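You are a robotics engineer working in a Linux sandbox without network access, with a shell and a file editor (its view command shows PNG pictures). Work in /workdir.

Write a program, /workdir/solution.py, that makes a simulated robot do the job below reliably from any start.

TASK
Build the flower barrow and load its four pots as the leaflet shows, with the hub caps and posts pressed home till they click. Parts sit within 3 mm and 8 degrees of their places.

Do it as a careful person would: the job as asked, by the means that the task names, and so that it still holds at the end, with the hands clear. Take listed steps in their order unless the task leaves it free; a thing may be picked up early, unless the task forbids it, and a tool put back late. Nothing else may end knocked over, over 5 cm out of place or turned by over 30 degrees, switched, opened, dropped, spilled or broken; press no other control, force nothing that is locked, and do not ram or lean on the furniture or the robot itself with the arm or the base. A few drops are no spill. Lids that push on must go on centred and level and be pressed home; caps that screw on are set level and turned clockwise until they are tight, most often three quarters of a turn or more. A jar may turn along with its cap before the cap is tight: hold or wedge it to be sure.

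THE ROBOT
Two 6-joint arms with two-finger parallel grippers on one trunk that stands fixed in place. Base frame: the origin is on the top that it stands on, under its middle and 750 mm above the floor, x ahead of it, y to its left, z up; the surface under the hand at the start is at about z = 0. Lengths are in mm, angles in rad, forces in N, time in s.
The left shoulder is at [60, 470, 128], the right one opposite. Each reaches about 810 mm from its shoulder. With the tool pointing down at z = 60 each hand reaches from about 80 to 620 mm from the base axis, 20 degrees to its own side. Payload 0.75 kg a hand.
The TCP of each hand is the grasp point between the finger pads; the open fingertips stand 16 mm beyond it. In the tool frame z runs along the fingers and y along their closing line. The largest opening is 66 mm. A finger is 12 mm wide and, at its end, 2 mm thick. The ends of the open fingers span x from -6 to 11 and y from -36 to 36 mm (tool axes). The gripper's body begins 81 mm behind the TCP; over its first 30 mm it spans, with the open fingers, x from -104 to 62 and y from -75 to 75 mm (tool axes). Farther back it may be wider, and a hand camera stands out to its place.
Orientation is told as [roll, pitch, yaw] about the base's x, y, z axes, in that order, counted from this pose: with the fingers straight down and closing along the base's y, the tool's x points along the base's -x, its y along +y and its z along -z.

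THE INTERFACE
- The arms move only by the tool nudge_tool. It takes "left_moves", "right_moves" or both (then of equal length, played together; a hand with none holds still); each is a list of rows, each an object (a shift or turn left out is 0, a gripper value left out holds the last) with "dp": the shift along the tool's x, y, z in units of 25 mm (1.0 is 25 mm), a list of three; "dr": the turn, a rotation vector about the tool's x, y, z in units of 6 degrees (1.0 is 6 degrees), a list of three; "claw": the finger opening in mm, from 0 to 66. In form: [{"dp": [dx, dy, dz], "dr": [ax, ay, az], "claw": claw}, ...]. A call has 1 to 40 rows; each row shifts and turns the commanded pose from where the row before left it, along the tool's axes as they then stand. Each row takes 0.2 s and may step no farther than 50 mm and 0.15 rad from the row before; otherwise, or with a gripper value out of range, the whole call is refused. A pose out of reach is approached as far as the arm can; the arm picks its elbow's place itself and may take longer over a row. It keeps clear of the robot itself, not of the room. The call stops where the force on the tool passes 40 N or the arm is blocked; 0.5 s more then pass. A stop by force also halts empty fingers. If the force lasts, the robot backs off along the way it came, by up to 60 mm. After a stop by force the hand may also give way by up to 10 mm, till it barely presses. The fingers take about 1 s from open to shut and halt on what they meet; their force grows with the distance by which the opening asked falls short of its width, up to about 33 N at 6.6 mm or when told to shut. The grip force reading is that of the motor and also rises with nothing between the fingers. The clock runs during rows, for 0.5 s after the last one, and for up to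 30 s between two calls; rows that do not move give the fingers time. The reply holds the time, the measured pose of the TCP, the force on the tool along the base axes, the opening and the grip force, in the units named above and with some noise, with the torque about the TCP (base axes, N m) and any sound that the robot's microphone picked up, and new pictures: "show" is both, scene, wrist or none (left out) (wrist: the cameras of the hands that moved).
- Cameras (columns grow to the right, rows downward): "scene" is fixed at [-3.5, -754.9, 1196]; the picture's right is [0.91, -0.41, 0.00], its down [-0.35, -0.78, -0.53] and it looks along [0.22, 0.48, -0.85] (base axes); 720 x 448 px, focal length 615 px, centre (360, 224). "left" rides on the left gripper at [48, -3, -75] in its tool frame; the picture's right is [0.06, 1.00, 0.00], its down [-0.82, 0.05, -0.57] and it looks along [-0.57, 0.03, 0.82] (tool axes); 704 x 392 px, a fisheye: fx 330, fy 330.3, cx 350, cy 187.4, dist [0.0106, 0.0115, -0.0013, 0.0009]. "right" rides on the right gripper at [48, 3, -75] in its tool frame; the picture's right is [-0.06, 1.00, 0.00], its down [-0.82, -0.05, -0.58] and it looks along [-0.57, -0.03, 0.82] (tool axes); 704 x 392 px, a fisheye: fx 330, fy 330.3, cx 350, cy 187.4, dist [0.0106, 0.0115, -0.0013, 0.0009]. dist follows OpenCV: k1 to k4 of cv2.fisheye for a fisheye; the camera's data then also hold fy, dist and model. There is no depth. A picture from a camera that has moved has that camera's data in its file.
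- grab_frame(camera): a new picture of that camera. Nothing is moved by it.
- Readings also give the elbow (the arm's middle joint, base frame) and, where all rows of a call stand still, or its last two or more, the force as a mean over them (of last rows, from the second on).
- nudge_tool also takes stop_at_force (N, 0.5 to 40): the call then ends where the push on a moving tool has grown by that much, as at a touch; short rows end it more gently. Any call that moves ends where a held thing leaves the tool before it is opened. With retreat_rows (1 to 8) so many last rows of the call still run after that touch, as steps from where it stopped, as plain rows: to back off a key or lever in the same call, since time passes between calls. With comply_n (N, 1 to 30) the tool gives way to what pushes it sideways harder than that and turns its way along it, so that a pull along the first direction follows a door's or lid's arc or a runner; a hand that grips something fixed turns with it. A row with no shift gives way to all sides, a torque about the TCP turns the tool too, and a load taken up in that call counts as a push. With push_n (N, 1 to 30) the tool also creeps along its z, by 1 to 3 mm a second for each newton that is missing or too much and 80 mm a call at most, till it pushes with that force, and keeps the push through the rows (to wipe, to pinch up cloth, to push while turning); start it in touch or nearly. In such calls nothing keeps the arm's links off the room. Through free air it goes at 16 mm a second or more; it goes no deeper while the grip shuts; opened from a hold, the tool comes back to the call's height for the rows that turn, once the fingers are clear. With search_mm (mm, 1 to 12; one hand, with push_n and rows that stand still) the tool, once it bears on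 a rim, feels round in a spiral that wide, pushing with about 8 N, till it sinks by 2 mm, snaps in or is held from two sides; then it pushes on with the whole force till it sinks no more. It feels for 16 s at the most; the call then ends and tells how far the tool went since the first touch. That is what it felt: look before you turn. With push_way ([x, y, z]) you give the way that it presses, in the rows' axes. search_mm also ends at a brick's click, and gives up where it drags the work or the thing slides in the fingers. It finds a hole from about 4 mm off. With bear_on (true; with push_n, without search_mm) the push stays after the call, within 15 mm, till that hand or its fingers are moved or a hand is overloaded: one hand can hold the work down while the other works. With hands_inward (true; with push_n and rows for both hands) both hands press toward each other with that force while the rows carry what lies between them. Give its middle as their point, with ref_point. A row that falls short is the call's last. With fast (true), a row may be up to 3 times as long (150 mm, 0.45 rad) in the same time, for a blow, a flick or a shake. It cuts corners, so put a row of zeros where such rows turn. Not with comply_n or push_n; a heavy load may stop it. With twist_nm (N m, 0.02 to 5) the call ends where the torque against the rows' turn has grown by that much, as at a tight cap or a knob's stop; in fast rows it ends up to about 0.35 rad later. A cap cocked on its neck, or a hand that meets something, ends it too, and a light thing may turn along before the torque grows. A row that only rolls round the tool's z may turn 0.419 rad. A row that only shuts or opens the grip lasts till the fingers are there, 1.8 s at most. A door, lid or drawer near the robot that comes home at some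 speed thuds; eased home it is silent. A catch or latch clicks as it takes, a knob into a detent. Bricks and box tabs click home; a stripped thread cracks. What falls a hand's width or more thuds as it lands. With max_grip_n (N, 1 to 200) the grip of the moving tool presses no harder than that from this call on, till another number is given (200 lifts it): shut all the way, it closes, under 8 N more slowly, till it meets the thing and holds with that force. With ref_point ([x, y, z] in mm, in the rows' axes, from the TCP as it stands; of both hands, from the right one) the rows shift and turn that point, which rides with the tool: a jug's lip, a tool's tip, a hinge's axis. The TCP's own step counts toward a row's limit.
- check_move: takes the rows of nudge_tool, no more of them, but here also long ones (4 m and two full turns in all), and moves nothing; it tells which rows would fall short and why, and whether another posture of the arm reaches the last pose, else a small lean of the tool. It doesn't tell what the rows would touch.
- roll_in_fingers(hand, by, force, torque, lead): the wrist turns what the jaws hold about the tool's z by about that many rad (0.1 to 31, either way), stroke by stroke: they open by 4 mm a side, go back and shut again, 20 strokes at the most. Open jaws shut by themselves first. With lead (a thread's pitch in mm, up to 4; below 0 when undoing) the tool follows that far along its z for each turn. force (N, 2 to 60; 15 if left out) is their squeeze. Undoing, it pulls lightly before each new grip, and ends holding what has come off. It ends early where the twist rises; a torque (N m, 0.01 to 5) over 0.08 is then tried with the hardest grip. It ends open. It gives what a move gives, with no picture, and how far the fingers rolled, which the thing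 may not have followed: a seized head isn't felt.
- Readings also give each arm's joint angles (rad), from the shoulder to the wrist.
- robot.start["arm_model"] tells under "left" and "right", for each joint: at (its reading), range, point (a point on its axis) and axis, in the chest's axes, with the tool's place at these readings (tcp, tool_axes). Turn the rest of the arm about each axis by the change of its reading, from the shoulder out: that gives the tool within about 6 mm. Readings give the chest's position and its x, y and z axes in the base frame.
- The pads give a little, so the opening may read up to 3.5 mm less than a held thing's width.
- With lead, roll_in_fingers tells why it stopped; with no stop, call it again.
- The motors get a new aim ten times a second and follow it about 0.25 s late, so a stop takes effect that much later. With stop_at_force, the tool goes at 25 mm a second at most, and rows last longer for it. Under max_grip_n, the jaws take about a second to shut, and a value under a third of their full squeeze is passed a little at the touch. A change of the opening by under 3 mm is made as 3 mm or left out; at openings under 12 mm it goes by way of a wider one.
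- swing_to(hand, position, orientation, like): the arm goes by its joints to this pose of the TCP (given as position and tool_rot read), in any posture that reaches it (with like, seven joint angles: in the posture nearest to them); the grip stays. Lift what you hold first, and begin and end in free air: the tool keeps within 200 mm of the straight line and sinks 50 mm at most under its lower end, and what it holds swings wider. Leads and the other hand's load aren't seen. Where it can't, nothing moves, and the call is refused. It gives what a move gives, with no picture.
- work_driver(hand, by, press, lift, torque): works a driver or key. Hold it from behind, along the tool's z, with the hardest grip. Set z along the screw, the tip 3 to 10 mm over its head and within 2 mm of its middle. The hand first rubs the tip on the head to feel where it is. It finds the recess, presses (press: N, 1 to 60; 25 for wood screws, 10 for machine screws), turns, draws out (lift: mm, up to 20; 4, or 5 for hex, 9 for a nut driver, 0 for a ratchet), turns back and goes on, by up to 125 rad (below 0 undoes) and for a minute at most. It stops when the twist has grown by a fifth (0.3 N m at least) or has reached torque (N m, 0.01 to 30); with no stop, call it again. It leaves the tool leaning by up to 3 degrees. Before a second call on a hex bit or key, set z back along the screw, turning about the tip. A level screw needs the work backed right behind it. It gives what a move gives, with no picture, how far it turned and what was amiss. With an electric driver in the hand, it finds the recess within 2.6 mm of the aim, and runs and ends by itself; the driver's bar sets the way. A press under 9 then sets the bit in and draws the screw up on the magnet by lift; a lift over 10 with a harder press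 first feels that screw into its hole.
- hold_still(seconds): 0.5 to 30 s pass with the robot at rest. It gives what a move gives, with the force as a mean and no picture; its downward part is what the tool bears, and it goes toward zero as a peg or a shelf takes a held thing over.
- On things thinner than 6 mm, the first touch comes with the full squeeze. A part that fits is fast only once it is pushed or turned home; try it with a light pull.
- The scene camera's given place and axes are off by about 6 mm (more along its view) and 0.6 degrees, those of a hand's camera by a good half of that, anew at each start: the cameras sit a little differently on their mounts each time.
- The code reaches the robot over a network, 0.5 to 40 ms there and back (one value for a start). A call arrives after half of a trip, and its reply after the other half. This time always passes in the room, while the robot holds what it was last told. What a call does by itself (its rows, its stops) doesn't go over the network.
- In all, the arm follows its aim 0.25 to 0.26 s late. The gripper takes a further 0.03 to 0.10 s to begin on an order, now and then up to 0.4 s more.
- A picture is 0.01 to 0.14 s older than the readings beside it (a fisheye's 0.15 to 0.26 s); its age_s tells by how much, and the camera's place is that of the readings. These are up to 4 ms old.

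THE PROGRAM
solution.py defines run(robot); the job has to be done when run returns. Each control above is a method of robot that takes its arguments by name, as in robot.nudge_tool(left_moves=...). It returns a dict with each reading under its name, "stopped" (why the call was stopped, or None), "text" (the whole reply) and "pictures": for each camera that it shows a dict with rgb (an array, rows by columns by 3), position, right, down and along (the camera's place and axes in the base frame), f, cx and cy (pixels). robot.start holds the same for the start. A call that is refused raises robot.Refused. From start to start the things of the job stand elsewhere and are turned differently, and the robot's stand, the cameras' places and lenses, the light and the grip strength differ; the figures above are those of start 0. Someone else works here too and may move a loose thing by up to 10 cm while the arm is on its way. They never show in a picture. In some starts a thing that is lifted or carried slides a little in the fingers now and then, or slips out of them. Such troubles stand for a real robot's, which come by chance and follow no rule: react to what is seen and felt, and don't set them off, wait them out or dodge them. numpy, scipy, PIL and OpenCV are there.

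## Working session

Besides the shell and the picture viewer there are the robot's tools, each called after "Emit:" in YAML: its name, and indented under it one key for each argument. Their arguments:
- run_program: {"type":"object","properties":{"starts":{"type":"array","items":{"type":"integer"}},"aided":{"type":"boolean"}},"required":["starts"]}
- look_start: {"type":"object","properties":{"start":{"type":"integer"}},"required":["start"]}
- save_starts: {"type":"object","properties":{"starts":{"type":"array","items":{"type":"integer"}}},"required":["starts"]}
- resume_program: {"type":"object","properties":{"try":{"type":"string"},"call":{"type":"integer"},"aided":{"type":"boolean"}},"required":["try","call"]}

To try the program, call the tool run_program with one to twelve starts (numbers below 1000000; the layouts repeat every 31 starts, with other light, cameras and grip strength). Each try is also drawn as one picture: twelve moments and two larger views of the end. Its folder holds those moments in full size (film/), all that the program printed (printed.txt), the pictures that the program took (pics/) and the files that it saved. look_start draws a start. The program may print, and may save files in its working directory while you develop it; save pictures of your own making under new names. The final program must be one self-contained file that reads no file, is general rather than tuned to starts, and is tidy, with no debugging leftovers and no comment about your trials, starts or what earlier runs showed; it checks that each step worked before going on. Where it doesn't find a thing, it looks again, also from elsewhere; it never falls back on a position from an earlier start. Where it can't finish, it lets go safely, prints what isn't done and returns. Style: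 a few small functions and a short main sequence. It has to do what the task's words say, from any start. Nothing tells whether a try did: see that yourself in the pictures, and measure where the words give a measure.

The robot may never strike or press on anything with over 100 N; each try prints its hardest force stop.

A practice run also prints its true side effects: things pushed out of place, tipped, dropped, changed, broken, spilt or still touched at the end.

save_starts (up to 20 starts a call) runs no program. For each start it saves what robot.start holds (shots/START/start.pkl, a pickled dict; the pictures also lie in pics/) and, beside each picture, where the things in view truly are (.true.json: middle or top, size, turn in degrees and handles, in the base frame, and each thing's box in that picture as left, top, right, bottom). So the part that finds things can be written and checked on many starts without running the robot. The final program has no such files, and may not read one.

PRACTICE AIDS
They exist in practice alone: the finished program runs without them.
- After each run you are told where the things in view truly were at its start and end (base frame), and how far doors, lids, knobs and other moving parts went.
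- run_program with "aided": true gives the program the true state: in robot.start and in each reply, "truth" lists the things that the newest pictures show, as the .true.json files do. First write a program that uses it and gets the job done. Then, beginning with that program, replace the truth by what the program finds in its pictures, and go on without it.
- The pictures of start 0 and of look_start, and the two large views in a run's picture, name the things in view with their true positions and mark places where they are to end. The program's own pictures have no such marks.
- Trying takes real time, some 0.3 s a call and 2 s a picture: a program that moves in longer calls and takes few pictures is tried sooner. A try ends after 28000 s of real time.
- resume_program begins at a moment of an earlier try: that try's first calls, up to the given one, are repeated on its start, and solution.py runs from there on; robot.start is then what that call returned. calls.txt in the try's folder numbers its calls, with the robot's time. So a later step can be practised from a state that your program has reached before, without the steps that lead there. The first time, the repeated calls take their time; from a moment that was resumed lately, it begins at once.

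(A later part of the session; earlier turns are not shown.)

Emit:
run_program:
  starts: [120,121,122,123,124,125,126,127,128,129,130,131]
  aided: true

```text
start 120: the program ran to its end; ended at 2007 s after 835 calls; force stops 5, the hardest at 50 N; side effects: none; picture: runs/027_start120/film.png
truly, at the start (base frame, mm): barrow body middle [276.0, 9.0, 27.0], turned 81.0 degrees; pink wheel middle [446.0, 366.0, 37.0], turned -92.0 degrees; picket rail middle [292.0, 332.0, 28.0], turned -92.0 degrees; pink wheel middle [443.0, 280.0, 37.0], turned -92.0 degrees; picket rail middle [337.0, 331.0, 28.0], turned -92.0 degrees; white flower pot middle [71.0, -113.0, 25.0], turned 56.0 degrees; blue flower pot middle [186.0, -192.0, 25.0], turned -160.0 degrees; yellow flower pot middle [340.0, -193.0, 25.0], turned 152.0 degrees; purple flower pot middle [404.0, 35.0, 25.0], turned 13.0 degrees; striped awning middle [340.0, -371.0, 12.0], turned -100.0 degrees; shop sign middle [390.0, 276.0, 28.0], turned -92.0 degrees; hub cap middle [152.0, -247.0, 8.0], turned -85.0 degrees; awning post middle [394.0, 383.0, 74.0], turned -92.0 degrees; hub cap middle [146.0, -37.0, 8.0], turned -79.0 degrees; awning post middle [392.0, 328.0, 74.0], turned -92.0 degrees; drilled block middle [367.0, 329.0, 10.0], turned -92.0 degrees
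truly, at the end (base frame, mm): barrow body middle [271.0, -27.0, 27.0], turned -32.0 degrees; pink wheel middle [176.0, -35.0, 29.0], turned -32.0 degrees; picket rail middle [236.0, -44.0, 62.0], turned 148.0 degrees; pink wheel middle [236.0, 61.0, 29.0], turned 148.0 degrees; picket rail middle [270.0, 11.0, 62.0], turned -32.0 degrees; white flower pot middle [189.0, 23.0, 70.0], turned 52.0 degrees; blue flower pot middle [234.0, -13.0, 72.0], turned -162.0 degrees; yellow flower pot middle [281.0, -37.0, 71.0], turned 174.0 degrees; purple flower pot middle [317.0, -56.0, 70.0], turned -17.0 degrees; striped awning middle [340.0, -371.0, 12.0], turned -100.0 degrees; shop sign middle [390.0, 276.0, 28.0], turned -92.0 degrees; hub cap middle [170.0, -46.0, 30.0], turned 148.0 degrees; awning post middle [439.0, 205.0, 17.0], turned 136.0 degrees; hub cap middle [245.0, 104.0, 9.0], turned -68.0 degrees; awning post middle [161.0, 41.0, 108.0], turned 178.0 degrees; drilled block middle [367.0, 329.0, 10.0], turned -92.0 degrees
CLICKS cap 1 0
EXC Trouble("the body can't be found") | jobs 10 failed ['cap 1', 'post 2'] calls 835 looks 214 t 2007 real 2137 cpu 218
pecks WWCWBYPRRP
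drops ['post 2']
troubles ['218:left arm was stopped in row 12 (left hand): th', '239:e is no room to work on the barrow', '257:e is no room to work on the barrow', '275:e is no room to work on the barrow', '293:e is no room to work on the barrow', '313:e is no room to work on the barrow', '332:e is no room to work on the barrow', '669:left arm was stopped in row 5 (left hand): the', '688:right arm was stopped in row 5 (right hand): t', '718:left arm was stopped in row 5 (left hand): the']

start 121: the program ran to its end; ended at 1446 s after 671 calls; force stops 0; side effects: none; picture: runs/027_start121/film.png
truly, at the start (base frame, mm): barrow body middle [270.0, 45.0, 27.0], turned -18.0 degrees; pink wheel middle [442.0, 275.0, 37.0], turned -114.0 degrees; picket rail middle [286.0, 301.0, 28.0], turned -114.0 degrees; pink wheel middle [407.0, 196.0, 37.0], turned -114.0 degrees; picket rail middle [327.0, 282.0, 28.0], turned -114.0 degrees; white flower pot middle [425.0, -386.0, 25.0], turned -90.0 degrees; blue flower pot middle [363.0, -311.0, 25.0], turned 6.0 degrees; yellow flower pot middle [73.0, -143.0, 25.0], turned -108.0 degrees; purple flower pot middle [250.0, -141.0, 25.0], turned 164.0 degrees; striped awning middle [447.0, -204.0, 12.0], turned -89.0 degrees; shop sign middle [356.0, 212.0, 28.0], turned -114.0 degrees; hub cap middle [534.0, -315.0, 8.0], turned 126.0 degrees; awning post middle [400.0, 310.0, 74.0], turned -114.0 degrees; hub cap middle [349.0, -406.0, 8.0], turned 111.0 degrees; awning post middle [378.0, 260.0, 74.0], turned -114.0 degrees; drilled block middle [355.0, 270.0, 10.0], turned -114.0 degrees
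truly, at the end (base frame, mm): barrow body middle [209.0, 14.0, 27.0], turned 166.0 degrees; pink wheel middle [297.0, 50.0, 29.0], turned 166.0 degrees; picket rail middle [237.0, 40.0, 62.0], turned 166.0 degrees; pink wheel middle [270.0, -59.0, 29.0], turned 166.0 degrees; picket rail middle [222.0, -22.0, 62.0], turned 166.0 degrees; white flower pot middle [302.0, -10.0, 70.0], turned -168.0 degrees; blue flower pot middle [254.0, 2.0, 70.0], turned 10.0 degrees; yellow flower pot middle [205.0, 14.0, 70.0], turned -108.0 degrees; purple flower pot middle [157.0, 26.0, 70.0], turned 164.0 degrees; striped awning middle [230.0, 9.0, 160.0], turned -14.0 degrees; shop sign middle [230.0, 9.0, 179.0], turned -14.0 degrees; hub cap middle [299.0, 63.0, 30.0], turned 166.0 degrees; awning post middle [125.0, 34.0, 108.0], turned -73.0 degrees; hub cap middle [267.0, -71.0, 30.0], turned 166.0 degrees; awning post middle [335.0, -17.0, 108.0], turned -39.0 degrees; drilled block middle [352.0, 270.0, 10.0], turned -115.0 degrees
END | jobs 14 failed [] calls 670 looks 146 t 1446 real 1689 cpu 54
pecks WWCcCWBYPRRPPAS
drops ['post 1']
troubles ["285:cap 2 isn't home"]

start 122: the program ran to its end; ended at 1432 s after 673 calls; force stops 0; side effects: none; picture: runs/027_start122/film.png
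truly, at the start (base frame, mm): barrow body middle [271.0, 56.0, 27.0], turned -14.0 degrees; pink wheel middle [375.0, 344.0, 37.0], turned -71.0 degrees; picket rail middle [244.0, 256.0, 28.0], turned -71.0 degrees; pink wheel middle [404.0, 263.0, 37.0], turned -71.0 degrees; picket rail middle [287.0, 271.0, 28.0], turned -71.0 degrees; white flower pot middle [266.0, -273.0, 25.0], turned 121.0 degrees; blue flower pot middle [405.0, -249.0, 25.0], turned 102.0 degrees; yellow flower pot middle [292.0, -348.0, 25.0], turned -175.0 degrees; purple flower pot middle [149.0, -325.0, 25.0], turned -67.0 degrees; striped awning middle [438.0, -425.0, 12.0], turned 100.0 degrees; shop sign middle [356.0, 240.0, 28.0], turned -71.0 degrees; hub cap middle [375.0, -128.0, 8.0], turned -78.0 degrees; awning post middle [321.0, 341.0, 74.0], turned -71.0 degrees; hub cap middle [326.0, -66.0, 8.0], turned 158.0 degrees; awning post middle [339.0, 289.0, 74.0], turned -71.0 degrees; drilled block middle [315.0, 281.0, 10.0], turned -71.0 degrees
truly, at the end (base frame, mm): barrow body middle [213.0, 26.0, 27.0], turned -144.0 degrees; pink wheel middle [242.0, 117.0, 29.0], turned 36.0 degrees; picket rail middle [212.0, 65.0, 62.0], turned -144.0 degrees; pink wheel middle [308.0, 24.0, 29.0], turned 36.0 degrees; picket rail middle [249.0, 13.0, 62.0], turned -144.0 degrees; white flower pot middle [291.0, 81.0, 70.0], turned 118.0 degrees; blue flower pot middle [250.0, 52.0, 70.0], turned 52.0 degrees; yellow flower pot middle [210.0, 23.0, 70.0], turned 151.0 degrees; purple flower pot middle [170.0, -6.0, 70.0], turned -142.0 degrees; striped awning middle [231.0, 38.0, 160.0], turned -144.0 degrees; shop sign middle [231.0, 38.0, 179.0], turned -145.0 degrees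; hub cap middle [315.0, 15.0, 30.0], turned -144.0 degrees; awning post middle [143.0, -24.0, 108.0], turned -144.0 degrees; hub cap middle [235.0, 127.0, 30.0], turned 36.0 degrees; awning post middle [318.0, 101.0, 108.0], turned -99.0 degrees; drilled block middle [317.0, 281.0, 10.0], turned -71.0 degrees
END | jobs 14 failed [] calls 673 looks 141 t 1432 real 1727 cpu 51
pecks WWCcCWBYPRRPPaAS
drops []
troubles ["240:body isn't where it was", '275:left hand would meet the table']

start 123: the program ran to its end; ended at 1342 s after 618 calls; force stops 0; side effects: none; picture: runs/027_start123/film.png
truly, at the start (base frame, mm): barrow body middle [248.0, 19.0, 27.0], turned -28.0 degrees; pink wheel middle [387.0, 320.0, 37.0], turned -93.0 degrees; picket rail middle [232.0, 287.0, 28.0], turned -93.0 degrees; pink wheel middle [383.0, 234.0, 37.0], turned -93.0 degrees; picket rail middle [277.0, 285.0, 28.0], turned -93.0 degrees; white flower pot middle [253.0, -237.0, 25.0], turned 98.0 degrees; blue flower pot middle [37.0, -325.0, 25.0], turned -146.0 degrees; yellow flower pot middle [221.0, -121.0, 25.0], turned -2.0 degrees; purple flower pot middle [319.0, -216.0, 25.0], turned 162.0 degrees; striped awning middle [395.0, -293.0, 12.0], turned -88.0 degrees; shop sign middle [329.0, 231.0, 28.0], turned -93.0 degrees; hub cap middle [312.0, -149.0, 8.0], turned -40.0 degrees; awning post middle [334.0, 337.0, 74.0], turned -93.0 degrees; hub cap middle [221.0, -302.0, 8.0], turned 86.0 degrees; awning post middle [332.0, 282.0, 74.0], turned -93.0 degrees; drilled block middle [307.0, 284.0, 10.0], turned -93.0 degrees
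truly, at the end (base frame, mm): barrow body middle [222.0, -12.0, 27.0], turned -164.0 degrees; pink wheel middle [280.0, 63.0, 29.0], turned -164.0 degrees; picket rail middle [233.0, 25.0, 62.0], turned -164.0 degrees; pink wheel middle [310.0, -46.0, 29.0], turned -164.0 degrees; picket rail middle [251.0, -37.0, 62.0], turned -164.0 degrees; white flower pot middle [314.0, 13.0, 70.0], turned 93.0 degrees; blue flower pot middle [266.0, 0.0, 70.0], turned -100.0 degrees; yellow flower pot middle [218.0, -14.0, 70.0], turned 5.0 degrees; purple flower pot middle [170.0, -27.0, 70.0], turned 84.0 degrees; striped awning middle [242.0, -6.0, 160.0], turned 16.0 degrees; shop sign middle [242.0, -6.0, 179.0], turned 15.0 degrees; hub cap middle [276.0, 75.0, 30.0], turned -164.0 degrees; awning post middle [138.0, -35.0, 108.0], turned -165.0 degrees; hub cap middle [314.0, -58.0, 30.0], turned 16.0 degrees; awning post middle [346.0, 23.0, 108.0], turned -165.0 degrees; flower barrow leaflet middle [554.0, 34.0, 133.0], turned -92.0 degrees
END | jobs 14 failed [] calls 618 looks 133 t 1342 real 1578 cpu 41
pecks WWCcCWBYPRRPPAS
drops []
troubles ['254:left hand would meet the table']

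start 124: the program ran to its end; ended at 1681 s after 806 calls; force stops 0; side effects: none; picture: runs/027_start124/film.png
truly, at the start (base frame, mm): barrow body middle [295.0, 32.0, 27.0], turned 60.0 degrees; pink wheel middle [322.0, 354.0, 37.0], turned -81.0 degrees; picket rail middle [178.0, 290.0, 28.0], turned -81.0 degrees; pink wheel middle [336.0, 269.0, 37.0], turned -81.0 degrees; picket rail middle [222.0, 297.0, 28.0], turned -81.0 degrees; white flower pot middle [552.0, -317.0, 25.0], turned -94.0 degrees; blue flower pot middle [259.0, -207.0, 25.0], turned -89.0 degrees; yellow flower pot middle [336.0, -190.0, 25.0], turned 88.0 degrees; purple flower pot middle [204.0, -441.0, 25.0], turned -74.0 degrees; striped awning middle [446.0, -295.0, 12.0], turned -97.0 degrees; shop sign middle [285.0, 254.0, 28.0], turned -81.0 degrees; hub cap middle [301.0, -273.0, 8.0], turned -86.0 degrees; awning post middle [268.0, 360.0, 74.0], turned -81.0 degrees; hub cap middle [237.0, -272.0, 8.0], turned 31.0 degrees; awning post middle [276.0, 306.0, 74.0], turned -81.0 degrees; drilled block middle [252.0, 302.0, 10.0], turned -81.0 degrees
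truly, at the end (base frame, mm): barrow body middle [242.0, -19.0, 27.0], turned -34.0 degrees; pink wheel middle [147.0, -23.0, 29.0], turned -34.0 degrees; picket rail middle [206.0, -34.0, 62.0], turned -34.0 degrees; pink wheel middle [210.0, 70.0, 29.0], turned 146.0 degrees; picket rail middle [242.0, 19.0, 62.0], turned 146.0 degrees; white flower pot middle [162.0, 34.0, 70.0], turned -94.0 degrees; blue flower pot middle [204.0, 6.0, 70.0], turned -98.0 degrees; yellow flower pot middle [245.0, -22.0, 70.0], turned 92.0 degrees; purple flower pot middle [286.0, -50.0, 70.0], turned 53.0 degrees; striped awning middle [225.0, -7.0, 160.0], turned -34.0 degrees; shop sign middle [225.0, -7.0, 179.0], turned 146.0 degrees; hub cap middle [218.0, 80.0, 30.0], turned -34.0 degrees; awning post middle [314.0, -68.0, 108.0], turned -157.0 degrees; hub cap middle [140.0, -34.0, 30.0], turned 146.0 degrees; awning post middle [135.0, 53.0, 108.0], turned -48.0 degrees; drilled block middle [252.0, 302.0, 10.0], turned -81.0 degrees
END | jobs 14 failed [] calls 805 looks 166 t 1681 real 2027 cpu 63
pecks WwWCCCWBYPRRRPpPAS
drops ['post 1']
troubles ["238:cap 1 isn't home", "275:cap 1 isn't home", '344:cap 2 has missed its seat', "367:cap 2 isn't where it was", '568:rail 1 has missed its seat']

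start 125: the program ran to its end; ended at 1376 s after 643 calls; force stops 0; side effects: none; picture: runs/027_start125/film.png
truly, at the start (base frame, mm): barrow body middle [353.0, 11.0, 27.0], turned 132.0 degrees; pink wheel middle [391.0, 317.0, 37.0], turned -78.0 degrees; picket rail middle [249.0, 247.0, 28.0], turned -78.0 degrees; pink wheel middle [408.0, 233.0, 37.0], turned -78.0 degrees; picket rail middle [293.0, 256.0, 28.0], turned -78.0 degrees; white flower pot middle [416.0, -464.0, 25.0], turned -160.0 degrees; blue flower pot middle [201.0, -404.0, 25.0], turned 80.0 degrees; yellow flower pot middle [235.0, -318.0, 25.0], turned -172.0 degrees; purple flower pot middle [254.0, -247.0, 25.0], turned 85.0 degrees; striped awning middle [418.0, -325.0, 12.0], turned -15.0 degrees; shop sign middle [358.0, 216.0, 28.0], turned -78.0 degrees; hub cap middle [178.0, 164.0, 8.0], turned 112.0 degrees; awning post middle [336.0, 321.0, 74.0], turned -78.0 degrees; hub cap middle [178.0, -162.0, 8.0], turned 137.0 degrees; awning post middle [347.0, 267.0, 74.0], turned -78.0 degrees; drilled block middle [323.0, 262.0, 10.0], turned -78.0 degrees
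truly, at the end (base frame, mm): barrow body middle [248.0, -19.0, 27.0], turned -33.0 degrees; pink wheel middle [154.0, -25.0, 29.0], turned -33.0 degrees; picket rail middle [213.0, -35.0, 62.0], turned 147.0 degrees; pink wheel middle [215.0, 69.0, 29.0], turned 147.0 degrees; picket rail middle [248.0, 19.0, 62.0], turned 147.0 degrees; white flower pot middle [167.0, 33.0, 70.0], turned -155.0 degrees; blue flower pot middle [209.0, 5.0, 70.0], turned -155.0 degrees; yellow flower pot middle [251.0, -22.0, 70.0], turned -170.0 degrees; purple flower pot middle [292.0, -49.0, 70.0], turned 92.0 degrees; striped awning middle [230.0, -7.0, 160.0], turned -33.0 degrees; shop sign middle [230.0, -7.0, 179.0], turned 147.0 degrees; hub cap middle [222.0, 80.0, 30.0], turned 147.0 degrees; awning post middle [321.0, -67.0, 108.0], turned -154.0 degrees; hub cap middle [147.0, -36.0, 30.0], turned -33.0 degrees; drilled block middle [323.0, 260.0, 10.0], turned -78.0 degrees; flower barrow leaflet middle [610.0, 32.0, 133.0], turned -92.0 degrees
END | jobs 14 failed [] calls 643 looks 155 t 1376 real 1652 cpu 64
pecks WWCCWBYPRRRPPAS
drops []
troubles ["424:rail 2 isn't home", '446:e is no way to fit the rail 2']

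start 126: the program ran to its end; ended at 1260 s after 619 calls; force stops 0; side effects: none; picture: runs/027_start126/film.png
truly, at the start (base frame, mm): barrow body middle [334.0, -77.0, 27.0], turned -73.0 degrees; pink wheel middle [318.0, 231.0, 37.0], turned -116.0 degrees; picket rail middle [163.0, 261.0, 28.0], turned -116.0 degrees; pink wheel middle [280.0, 154.0, 37.0], turned -116.0 degrees; picket rail middle [203.0, 242.0, 28.0], turned -116.0 degrees; white flower pot middle [237.0, -509.0, 25.0], turned -62.0 degrees; blue flower pot middle [126.0, -108.0, 25.0], turned -173.0 degrees; yellow flower pot middle [210.0, -19.0, 25.0], turned -166.0 degrees; purple flower pot middle [182.0, -305.0, 25.0], turned -29.0 degrees; striped awning middle [395.0, -370.0, 12.0], turned -90.0 degrees; shop sign middle [230.0, 171.0, 28.0], turned -116.0 degrees; hub cap middle [280.0, -388.0, 8.0], turned -132.0 degrees; awning post middle [277.0, 267.0, 74.0], turned -116.0 degrees; hub cap middle [110.0, -362.0, 8.0], turned -28.0 degrees; awning post middle [253.0, 218.0, 74.0], turned -116.0 degrees; drilled block middle [230.0, 229.0, 10.0], turned -116.0 degrees
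truly, at the end (base frame, mm): barrow body middle [221.0, 19.0, 27.0], turned 164.0 degrees; pink wheel middle [310.0, 52.0, 29.0], turned 164.0 degrees; picket rail middle [250.0, 44.0, 62.0], turned 163.0 degrees; pink wheel middle [278.0, -57.0, 29.0], turned 163.0 degrees; picket rail middle [232.0, -18.0, 62.0], turned 164.0 degrees; white flower pot middle [312.0, -9.0, 70.0], turned -128.0 degrees; blue flower pot middle [265.0, 5.0, 70.0], turned -172.0 degrees; yellow flower pot middle [217.0, 19.0, 70.0], turned 19.0 degrees; purple flower pot middle [170.0, 33.0, 70.0], turned -36.0 degrees; striped awning middle [241.0, 13.0, 160.0], turned -16.0 degrees; shop sign middle [240.0, 14.0, 179.0], turned -17.0 degrees; hub cap middle [313.0, 63.0, 30.0], turned -16.0 degrees; awning post middle [137.0, 43.0, 108.0], turned -76.0 degrees; hub cap middle [274.0, -69.0, 30.0], turned -16.0 degrees; awning post middle [345.0, -18.0, 108.0], turned -91.0 degrees; drilled block middle [231.0, 228.0, 10.0], turned -117.0 degrees
END | jobs 14 failed [] calls 619 looks 134 t 1260 real 1517 cpu 40
pecks WWCCWBYPRRPPaAS
drops []
troubles []

start 127: the program ran to its end; ended at 1633 s after 744 calls; force stops 4, the hardest at 52 N; side effects: barrow pot yellow is still touched; picture: runs/027_start127/film.png
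truly, at the start (base frame, mm): barrow body middle [229.0, 86.0, 27.0], turned 171.0 degrees; pink wheel middle [355.0, 362.0, 37.0], turned -90.0 degrees; picket rail middle [202.0, 323.0, 28.0], turned -90.0 degrees; pink wheel middle [354.0, 276.0, 37.0], turned -90.0 degrees; picket rail middle [247.0, 323.0, 28.0], turned -90.0 degrees; white flower pot middle [139.0, -323.0, 25.0], turned -143.0 degrees; blue flower pot middle [172.0, -32.0, 25.0], turned 43.0 degrees; yellow flower pot middle [230.0, -185.0, 25.0], turned 180.0 degrees; purple flower pot middle [152.0, -215.0, 25.0], turned -94.0 degrees; striped awning middle [437.0, -228.0, 12.0], turned 102.0 degrees; shop sign middle [301.0, 270.0, 28.0], turned -90.0 degrees; hub cap middle [259.0, -266.0, 8.0], turned -152.0 degrees; awning post middle [302.0, 377.0, 74.0], turned -90.0 degrees; hub cap middle [272.0, -61.0, 8.0], turned -77.0 degrees; awning post middle [302.0, 322.0, 74.0], turned -90.0 degrees; drilled block middle [277.0, 322.0, 10.0], turned -90.0 degrees
truly, at the end (base frame, mm): barrow body middle [228.0, 27.0, 27.0], turned -11.0 degrees; pink wheel middle [143.0, -15.0, 29.0], turned -11.0 degrees; picket rail middle [201.0, -1.0, 62.0], turned -11.0 degrees; pink wheel middle [163.0, 96.0, 29.0], turned -11.0 degrees; picket rail middle [213.0, 63.0, 62.0], turned -11.0 degrees; white flower pot middle [133.0, 44.0, 70.0], turned 168.0 degrees; blue flower pot middle [191.0, 40.0, 72.0], turned -14.0 degrees; yellow flower pot middle [418.0, -281.0, 227.0], turned 19.0 degrees; purple flower pot middle [281.0, 17.0, 70.0], turned -100.0 degrees; striped awning middle [437.0, -228.0, 12.0], turned 102.0 degrees; shop sign middle [300.0, 270.0, 28.0], turned -90.0 degrees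; hub cap middle [166.0, 108.0, 30.0], turned 169.0 degrees; awning post middle [326.0, 215.0, 19.0], turned 33.0 degrees; hub cap middle [140.0, -27.0, 30.0], turned 169.0 degrees; awning post middle [101.0, 50.0, 108.0], turned -144.0 degrees; drilled block middle [277.0, 322.0, 10.0], turned -90.0 degrees
EXC Trouble("the body can't be found") | jobs 11 failed ['post 2'] calls 744 looks 185 t 1633 real 1935 cpu 112
pecks WWCCWBYPRRP
drops ['post 2']
troubles ["64:blue pot isn't where it was", "562:post 2 can't be moved", '630:left arm was stopped in row 6 (left hand): the', '649:right arm was stopped in row 6 (right hand): t', '663:right arm was stopped in row 5 (right hand): t', "681:body isn't where it was", '700:right arm was stopped in row 5 (right hand): t', "744:body can't be found"]

start 128: the program ran to its end; ended at 1464 s after 694 calls; force stops 0; side effects: none; picture: runs/027_start128/film.png
truly, at the start (base frame, mm): barrow body middle [343.0, -136.0, 27.0], turned -12.0 degrees; pink wheel middle [332.0, 252.0, 37.0], turned -94.0 degrees; picket rail middle [177.0, 222.0, 28.0], turned -94.0 degrees; pink wheel middle [327.0, 166.0, 37.0], turned -94.0 degrees; picket rail middle [222.0, 219.0, 28.0], turned -94.0 degrees; white flower pot middle [95.0, -90.0, 25.0], turned -125.0 degrees; blue flower pot middle [435.0, -411.0, 25.0], turned -92.0 degrees; yellow flower pot middle [446.0, -334.0, 25.0], turned 88.0 degrees; purple flower pot middle [112.0, -310.0, 25.0], turned 51.0 degrees; striped awning middle [349.0, -511.0, 12.0], turned -170.0 degrees; shop sign middle [273.0, 164.0, 28.0], turned -94.0 degrees; hub cap middle [174.0, -260.0, 8.0], turned 39.0 degrees; awning post middle [281.0, 270.0, 74.0],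 turned -94.0 degrees; hub cap middle [315.0, -291.0, 8.0], turned 106.0 degrees; awning post middle [277.0, 215.0, 74.0], turned -94.0 degrees; drilled block middle [252.0, 217.0, 10.0], turned -94.0 degrees
truly, at the end (base frame, mm): barrow body middle [258.0, -14.0, 27.0], turned 1.0 degrees; pink wheel middle [183.0, -72.0, 29.0], turned 1.0 degrees; picket rail middle [237.0, -47.0, 62.0], turned -179.0 degrees; pink wheel middle [180.0, 41.0, 29.0], turned 1.0 degrees; picket rail middle [236.0, 17.0, 62.0], turned 1.0 degrees; white flower pot middle [161.0, -17.0, 70.0], turned 133.0 degrees; blue flower pot middle [211.0, -15.0, 70.0], turned -96.0 degrees; yellow flower pot middle [261.0, -15.0, 70.0], turned 40.0 degrees; purple flower pot middle [311.0, -14.0, 70.0], turned -83.0 degrees; striped awning middle [237.0, -15.0, 160.0], turned 1.0 degrees; shop sign middle [237.0, -15.0, 179.0], turned 1.0 degrees; hub cap middle [180.0, 53.0, 30.0], turned -179.0 degrees; awning post middle [345.0, -12.0, 108.0], turned -119.0 degrees; hub cap middle [183.0, -85.0, 30.0], turned -179.0 degrees; awning post middle [129.0, -17.0, 108.0], turned -150.0 degrees; drilled block middle [251.0, 217.0, 10.0], turned -94.0 degrees
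END | jobs 14 failed [] calls 694 looks 159 t 1464 real 1646 cpu 66
pecks WWCCWBYPRRPPAS
drops []
troubles ["242:cap 2 isn't home", "276:cap 2 isn't home", "461:rail 1 isn't home", "521:rail 2 isn't home"]

start 129: the program ran to its end; ended at 1495 s after 709 calls; force stops 0; side effects: none; picture: runs/027_start129/film.png
truly, at the start (base frame, mm): barrow body middle [229.0, -165.0, 27.0], turned 0.0 degrees; pink wheel middle [418.0, 120.0, 37.0], turned -95.0 degrees; picket rail middle [262.0, 93.0, 28.0], turned -95.0 degrees; pink wheel middle [410.0, 34.0, 37.0], turned -95.0 degrees; picket rail middle [307.0, 89.0, 28.0], turned -95.0 degrees; white flower pot middle [220.0, -248.0, 25.0], turned -119.0 degrees; blue flower pot middle [281.0, -85.0, 25.0], turned 100.0 degrees; yellow flower pot middle [82.0, -291.0, 25.0], turned -122.0 degrees; purple flower pot middle [370.0, -70.0, 25.0], turned 82.0 degrees; striped awning middle [327.0, -416.0, 12.0], turned -79.0 degrees; shop sign middle [357.0, 32.0, 28.0], turned -95.0 degrees; hub cap middle [213.0, -64.0, 8.0], turned 89.0 degrees; awning post middle [366.0, 139.0, 74.0], turned -95.0 degrees; hub cap middle [225.0, -449.0, 8.0], turned -107.0 degrees; awning post middle [361.0, 84.0, 74.0], turned -95.0 degrees; drilled block middle [337.0, 86.0, 10.0], turned -95.0 degrees
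truly, at the end (base frame, mm): barrow body middle [230.0, -63.0, 27.0], turned -17.0 degrees; pink wheel middle [141.0, -95.0, 29.0], turned -17.0 degrees; picket rail middle [200.0, -87.0, 62.0], turned -17.0 degrees; pink wheel middle [173.0, 14.0, 29.0], turned -17.0 degrees; picket rail middle [218.0, -26.0, 62.0], turned 163.0 degrees; white flower pot middle [137.0, -36.0, 70.0], turned -126.0 degrees; blue flower pot middle [185.0, -50.0, 70.0], turned 13.0 degrees; yellow flower pot middle [233.0, -64.0, 70.0], turned 141.0 degrees; purple flower pot middle [281.0, -79.0, 70.0], turned -23.0 degrees; striped awning middle [209.0, -57.0, 160.0], turned -17.0 degrees; shop sign middle [210.0, -57.0, 179.0], turned 164.0 degrees; hub cap middle [177.0, 25.0, 30.0], turned 163.0 degrees; awning post middle [313.0, -88.0, 108.0], turned -62.0 degrees; hub cap middle [137.0, -107.0, 30.0], turned -17.0 degrees; awning post middle [106.0, -26.0, 108.0], turned -75.0 degrees; little flower pot middle [275.0, 405.0, 19.0], turned -90.0 degrees
END | jobs 14 failed [] calls 709 looks 155 t 1495 real 1707 cpu 57
pecks WWCCWBYPRRPPAS
drops ['post 1']
troubles ["12:left hand's views of the body don't agree", "566:post 1 isn't where it was"]

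start 130: the program ran to its end; ended at 1902 s after 866 calls; force stops 0; side effects: none; picture: runs/027_start130/film.png
truly, at the start (base frame, mm): barrow body middle [345.0, -51.0, 27.0], turned -90.0 degrees; pink wheel middle [466.0, 268.0, 37.0], turned -93.0 degrees; picket rail middle [311.0, 237.0, 28.0], turned -93.0 degrees; pink wheel middle [461.0, 182.0, 37.0], turned -93.0 degrees; picket rail middle [356.0, 234.0, 28.0], turned -93.0 degrees; white flower pot middle [262.0, -452.0, 25.0], turned 36.0 degrees; blue flower pot middle [442.0, -197.0, 25.0], turned 70.0 degrees; yellow flower pot middle [450.0, -401.0, 25.0], turned -81.0 degrees; purple flower pot middle [130.0, -319.0, 25.0], turned -177.0 degrees; striped awning middle [335.0, -295.0, 12.0], turned 1.0 degrees; shop sign middle [408.0, 179.0, 28.0], turned -93.0 degrees; hub cap middle [277.0, -5.0, 8.0], turned -74.0 degrees; awning post middle [414.0, 286.0, 74.0], turned -93.0 degrees; hub cap middle [208.0, -123.0, 8.0], turned -163.0 degrees; awning post middle [411.0, 231.0, 74.0], turned -93.0 degrees; drilled block middle [386.0, 232.0, 10.0], turned -93.0 degrees
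truly, at the end (base frame, mm): barrow body middle [252.0, -17.0, 27.0], turned -35.0 degrees; pink wheel middle [157.0, -20.0, 29.0], turned -35.0 degrees; picket rail middle [216.0, -31.0, 62.0], turned 145.0 degrees; pink wheel middle [222.0, 72.0, 29.0], turned 145.0 degrees; picket rail middle [252.0, 21.0, 62.0], turned -35.0 degrees; white flower pot middle [172.0, 38.0, 70.0], turned 38.0 degrees; blue flower pot middle [213.0, 8.0, 70.0], turned 65.0 degrees; yellow flower pot middle [254.0, -20.0, 70.0], turned -87.0 degrees; purple flower pot middle [295.0, -49.0, 70.0], turned -134.0 degrees; striped awning middle [235.0, -5.0, 160.0], turned -35.0 degrees; shop sign middle [306.0, 17.0, 17.0], turned -25.0 degrees; hub cap middle [150.0, -30.0, 30.0], turned 145.0 degrees; awning post middle [323.0, -67.0, 108.0], turned 160.0 degrees; hub cap middle [229.0, 83.0, 30.0], turned -35.0 degrees; awning post middle [146.0, 57.0, 108.0], turned 174.0 degrees; drilled block middle [383.0, 234.0, 10.0], turned -93.0 degrees
END | jobs 13 failed ['sign'] calls 866 looks 233 t 1902 real 2084 cpu 121
pecks WwWcccCCWBYPRRRPPA
drops ['sign']
troubles ["477:body isn't where it was", "698:sign can't be found", "722:sign can't be moved", "755:sign can't be moved", "785:sign can't be moved", "807:sign can't be moved", "830:sign can't be moved"]

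start 131: the program ran to its end; ended at 1405 s after 652 calls; force stops 0; side effects: none; picture: runs/027_start131/film.png
truly, at the start (base frame, mm): barrow body middle [267.0, -83.0, 27.0], turned -97.0 degrees; pink wheel middle [316.0, 225.0, 37.0], turned -96.0 degrees; picket rail middle [160.0, 200.0, 28.0], turned -96.0 degrees; pink wheel middle [308.0, 140.0, 37.0], turned -96.0 degrees; picket rail middle [205.0, 196.0, 28.0], turned -96.0 degrees; white flower pot middle [161.0, -171.0, 25.0], turned -121.0 degrees; blue flower pot middle [184.0, -318.0, 25.0], turned -76.0 degrees; yellow flower pot middle [303.0, -378.0, 25.0], turned 105.0 degrees; purple flower pot middle [219.0, -474.0, 25.0], turned 80.0 degrees; striped awning middle [500.0, -339.0, 12.0], turned -94.0 degrees; shop sign middle [254.0, 139.0, 28.0], turned -96.0 degrees; hub cap middle [360.0, -464.0, 8.0], turned 96.0 degrees; awning post middle [265.0, 245.0, 74.0], turned -96.0 degrees; hub cap middle [252.0, -255.0, 8.0], turned -99.0 degrees; awning post middle [260.0, 190.0, 74.0], turned -96.0 degrees; flower barrow leaflet middle [492.0, 41.0, 133.0], turned -87.0 degrees
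truly, at the end (base frame, mm): barrow body middle [228.0, -7.0, 27.0], turned 16.0 degrees; pink wheel middle [170.0, -82.0, 29.0], turned 16.0 degrees; picket rail middle [216.0, -44.0, 62.0], turned -164.0 degrees; pink wheel middle [140.0, 26.0, 29.0], turned 16.0 degrees; picket rail middle [199.0, 18.0, 62.0], turned 16.0 degrees; white flower pot middle [136.0, -34.0, 70.0], turned -116.0 degrees; blue flower pot middle [184.0, -21.0, 70.0], turned -120.0 degrees; yellow flower pot middle [232.0, -7.0, 70.0], turned 69.0 degrees; purple flower pot middle [280.0, 7.0, 70.0], turned 49.0 degrees; striped awning middle [208.0, -13.0, 160.0], turned 16.0 degrees; shop sign middle [208.0, -13.0, 179.0], turned 16.0 degrees; hub cap middle [174.0, -95.0, 30.0], turned -164.0 degrees; awning post middle [312.0, 16.0, 108.0], turned -90.0 degrees; hub cap middle [136.0, 38.0, 30.0], turned 16.0 degrees; awning post middle [104.0, -43.0, 108.0], turned -120.0 degrees; drilled block middle [235.0, 193.0, 10.0], turned -96.0 degrees
END | jobs 14 failed [] calls 652 looks 152 t 1405 real 1626 cpu 57
pecks WWCCWBYPRRPPAS
drops []
troubles ["258:cap 2 isn't home", "349:yellow pot isn't where it was", "487:rail 2 isn't home"]
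```

```bash
cd /workdir; ls; wc -l src/*.py; ls runs | tail -15; cat lv.sh lr.sh
```

```text
build.sh
crop.py
dev
lg.py
lr.sh
lv.sh
mm.py
mont.py
pics
runs
sheet.py
shots
solution.py
src
src_012
src_019
src_022
src_023
src_023b
src_024
src_026
src_v1
start0
sv.py
tab.py
v
   107 src/a_geometry.py
   226 src/b_shapes.py
   149 src/c_vision.py
   244 src/d_arm.py
   305 src/e_things.py
   179 src/fa_seeing.py
   303 src/fb_finding.py
   345 src/g_skills.py
   279 src/h_plans.py
   130 src/i_main.py
  2267 total
026_start117
026_start118
026_start119
027_start120
027_start121
027_start122
027_start123
027_start124
027_start125
027_start126
027_start127
027_start128
027_start129
027_start130
027_start131
#!/bin/sh
# lv.sh RUN START PATTERN NLINES
grep -A${4:-60} -m1 -e "$3" /workdir/runs/$1_start$2/log.txt | cut -c1-5,12- | sed -e 's/  */ /g' -e 's/\[ /[/g' -e 's/ \]/]/g' -e 's/-0\. /0 /g' -e 's/-0\.\]/0]/g' -e 's/est-true //' -e 's/rot \[[^]]*\] //' | cut -c1-${5:-150}
#!/bin/sh
# lr.sh RUN START FROM TO [width]
awk -v a=$3 -v b=$4 '$1>=a && $1<=b' /workdir/runs/$1_start$2/log.txt | cut -c1-5,12- | sed -e 's/  */ /g' -e 's/\[ /[/g' -e 's/ \]/]/g' -e 's/-0\. /0 /g' -e 's/-0\.\]/0]/g' -e 's/est-true //' -e 's/rot \[[^]]*\] //' | cut -c1-${5:-150}
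```

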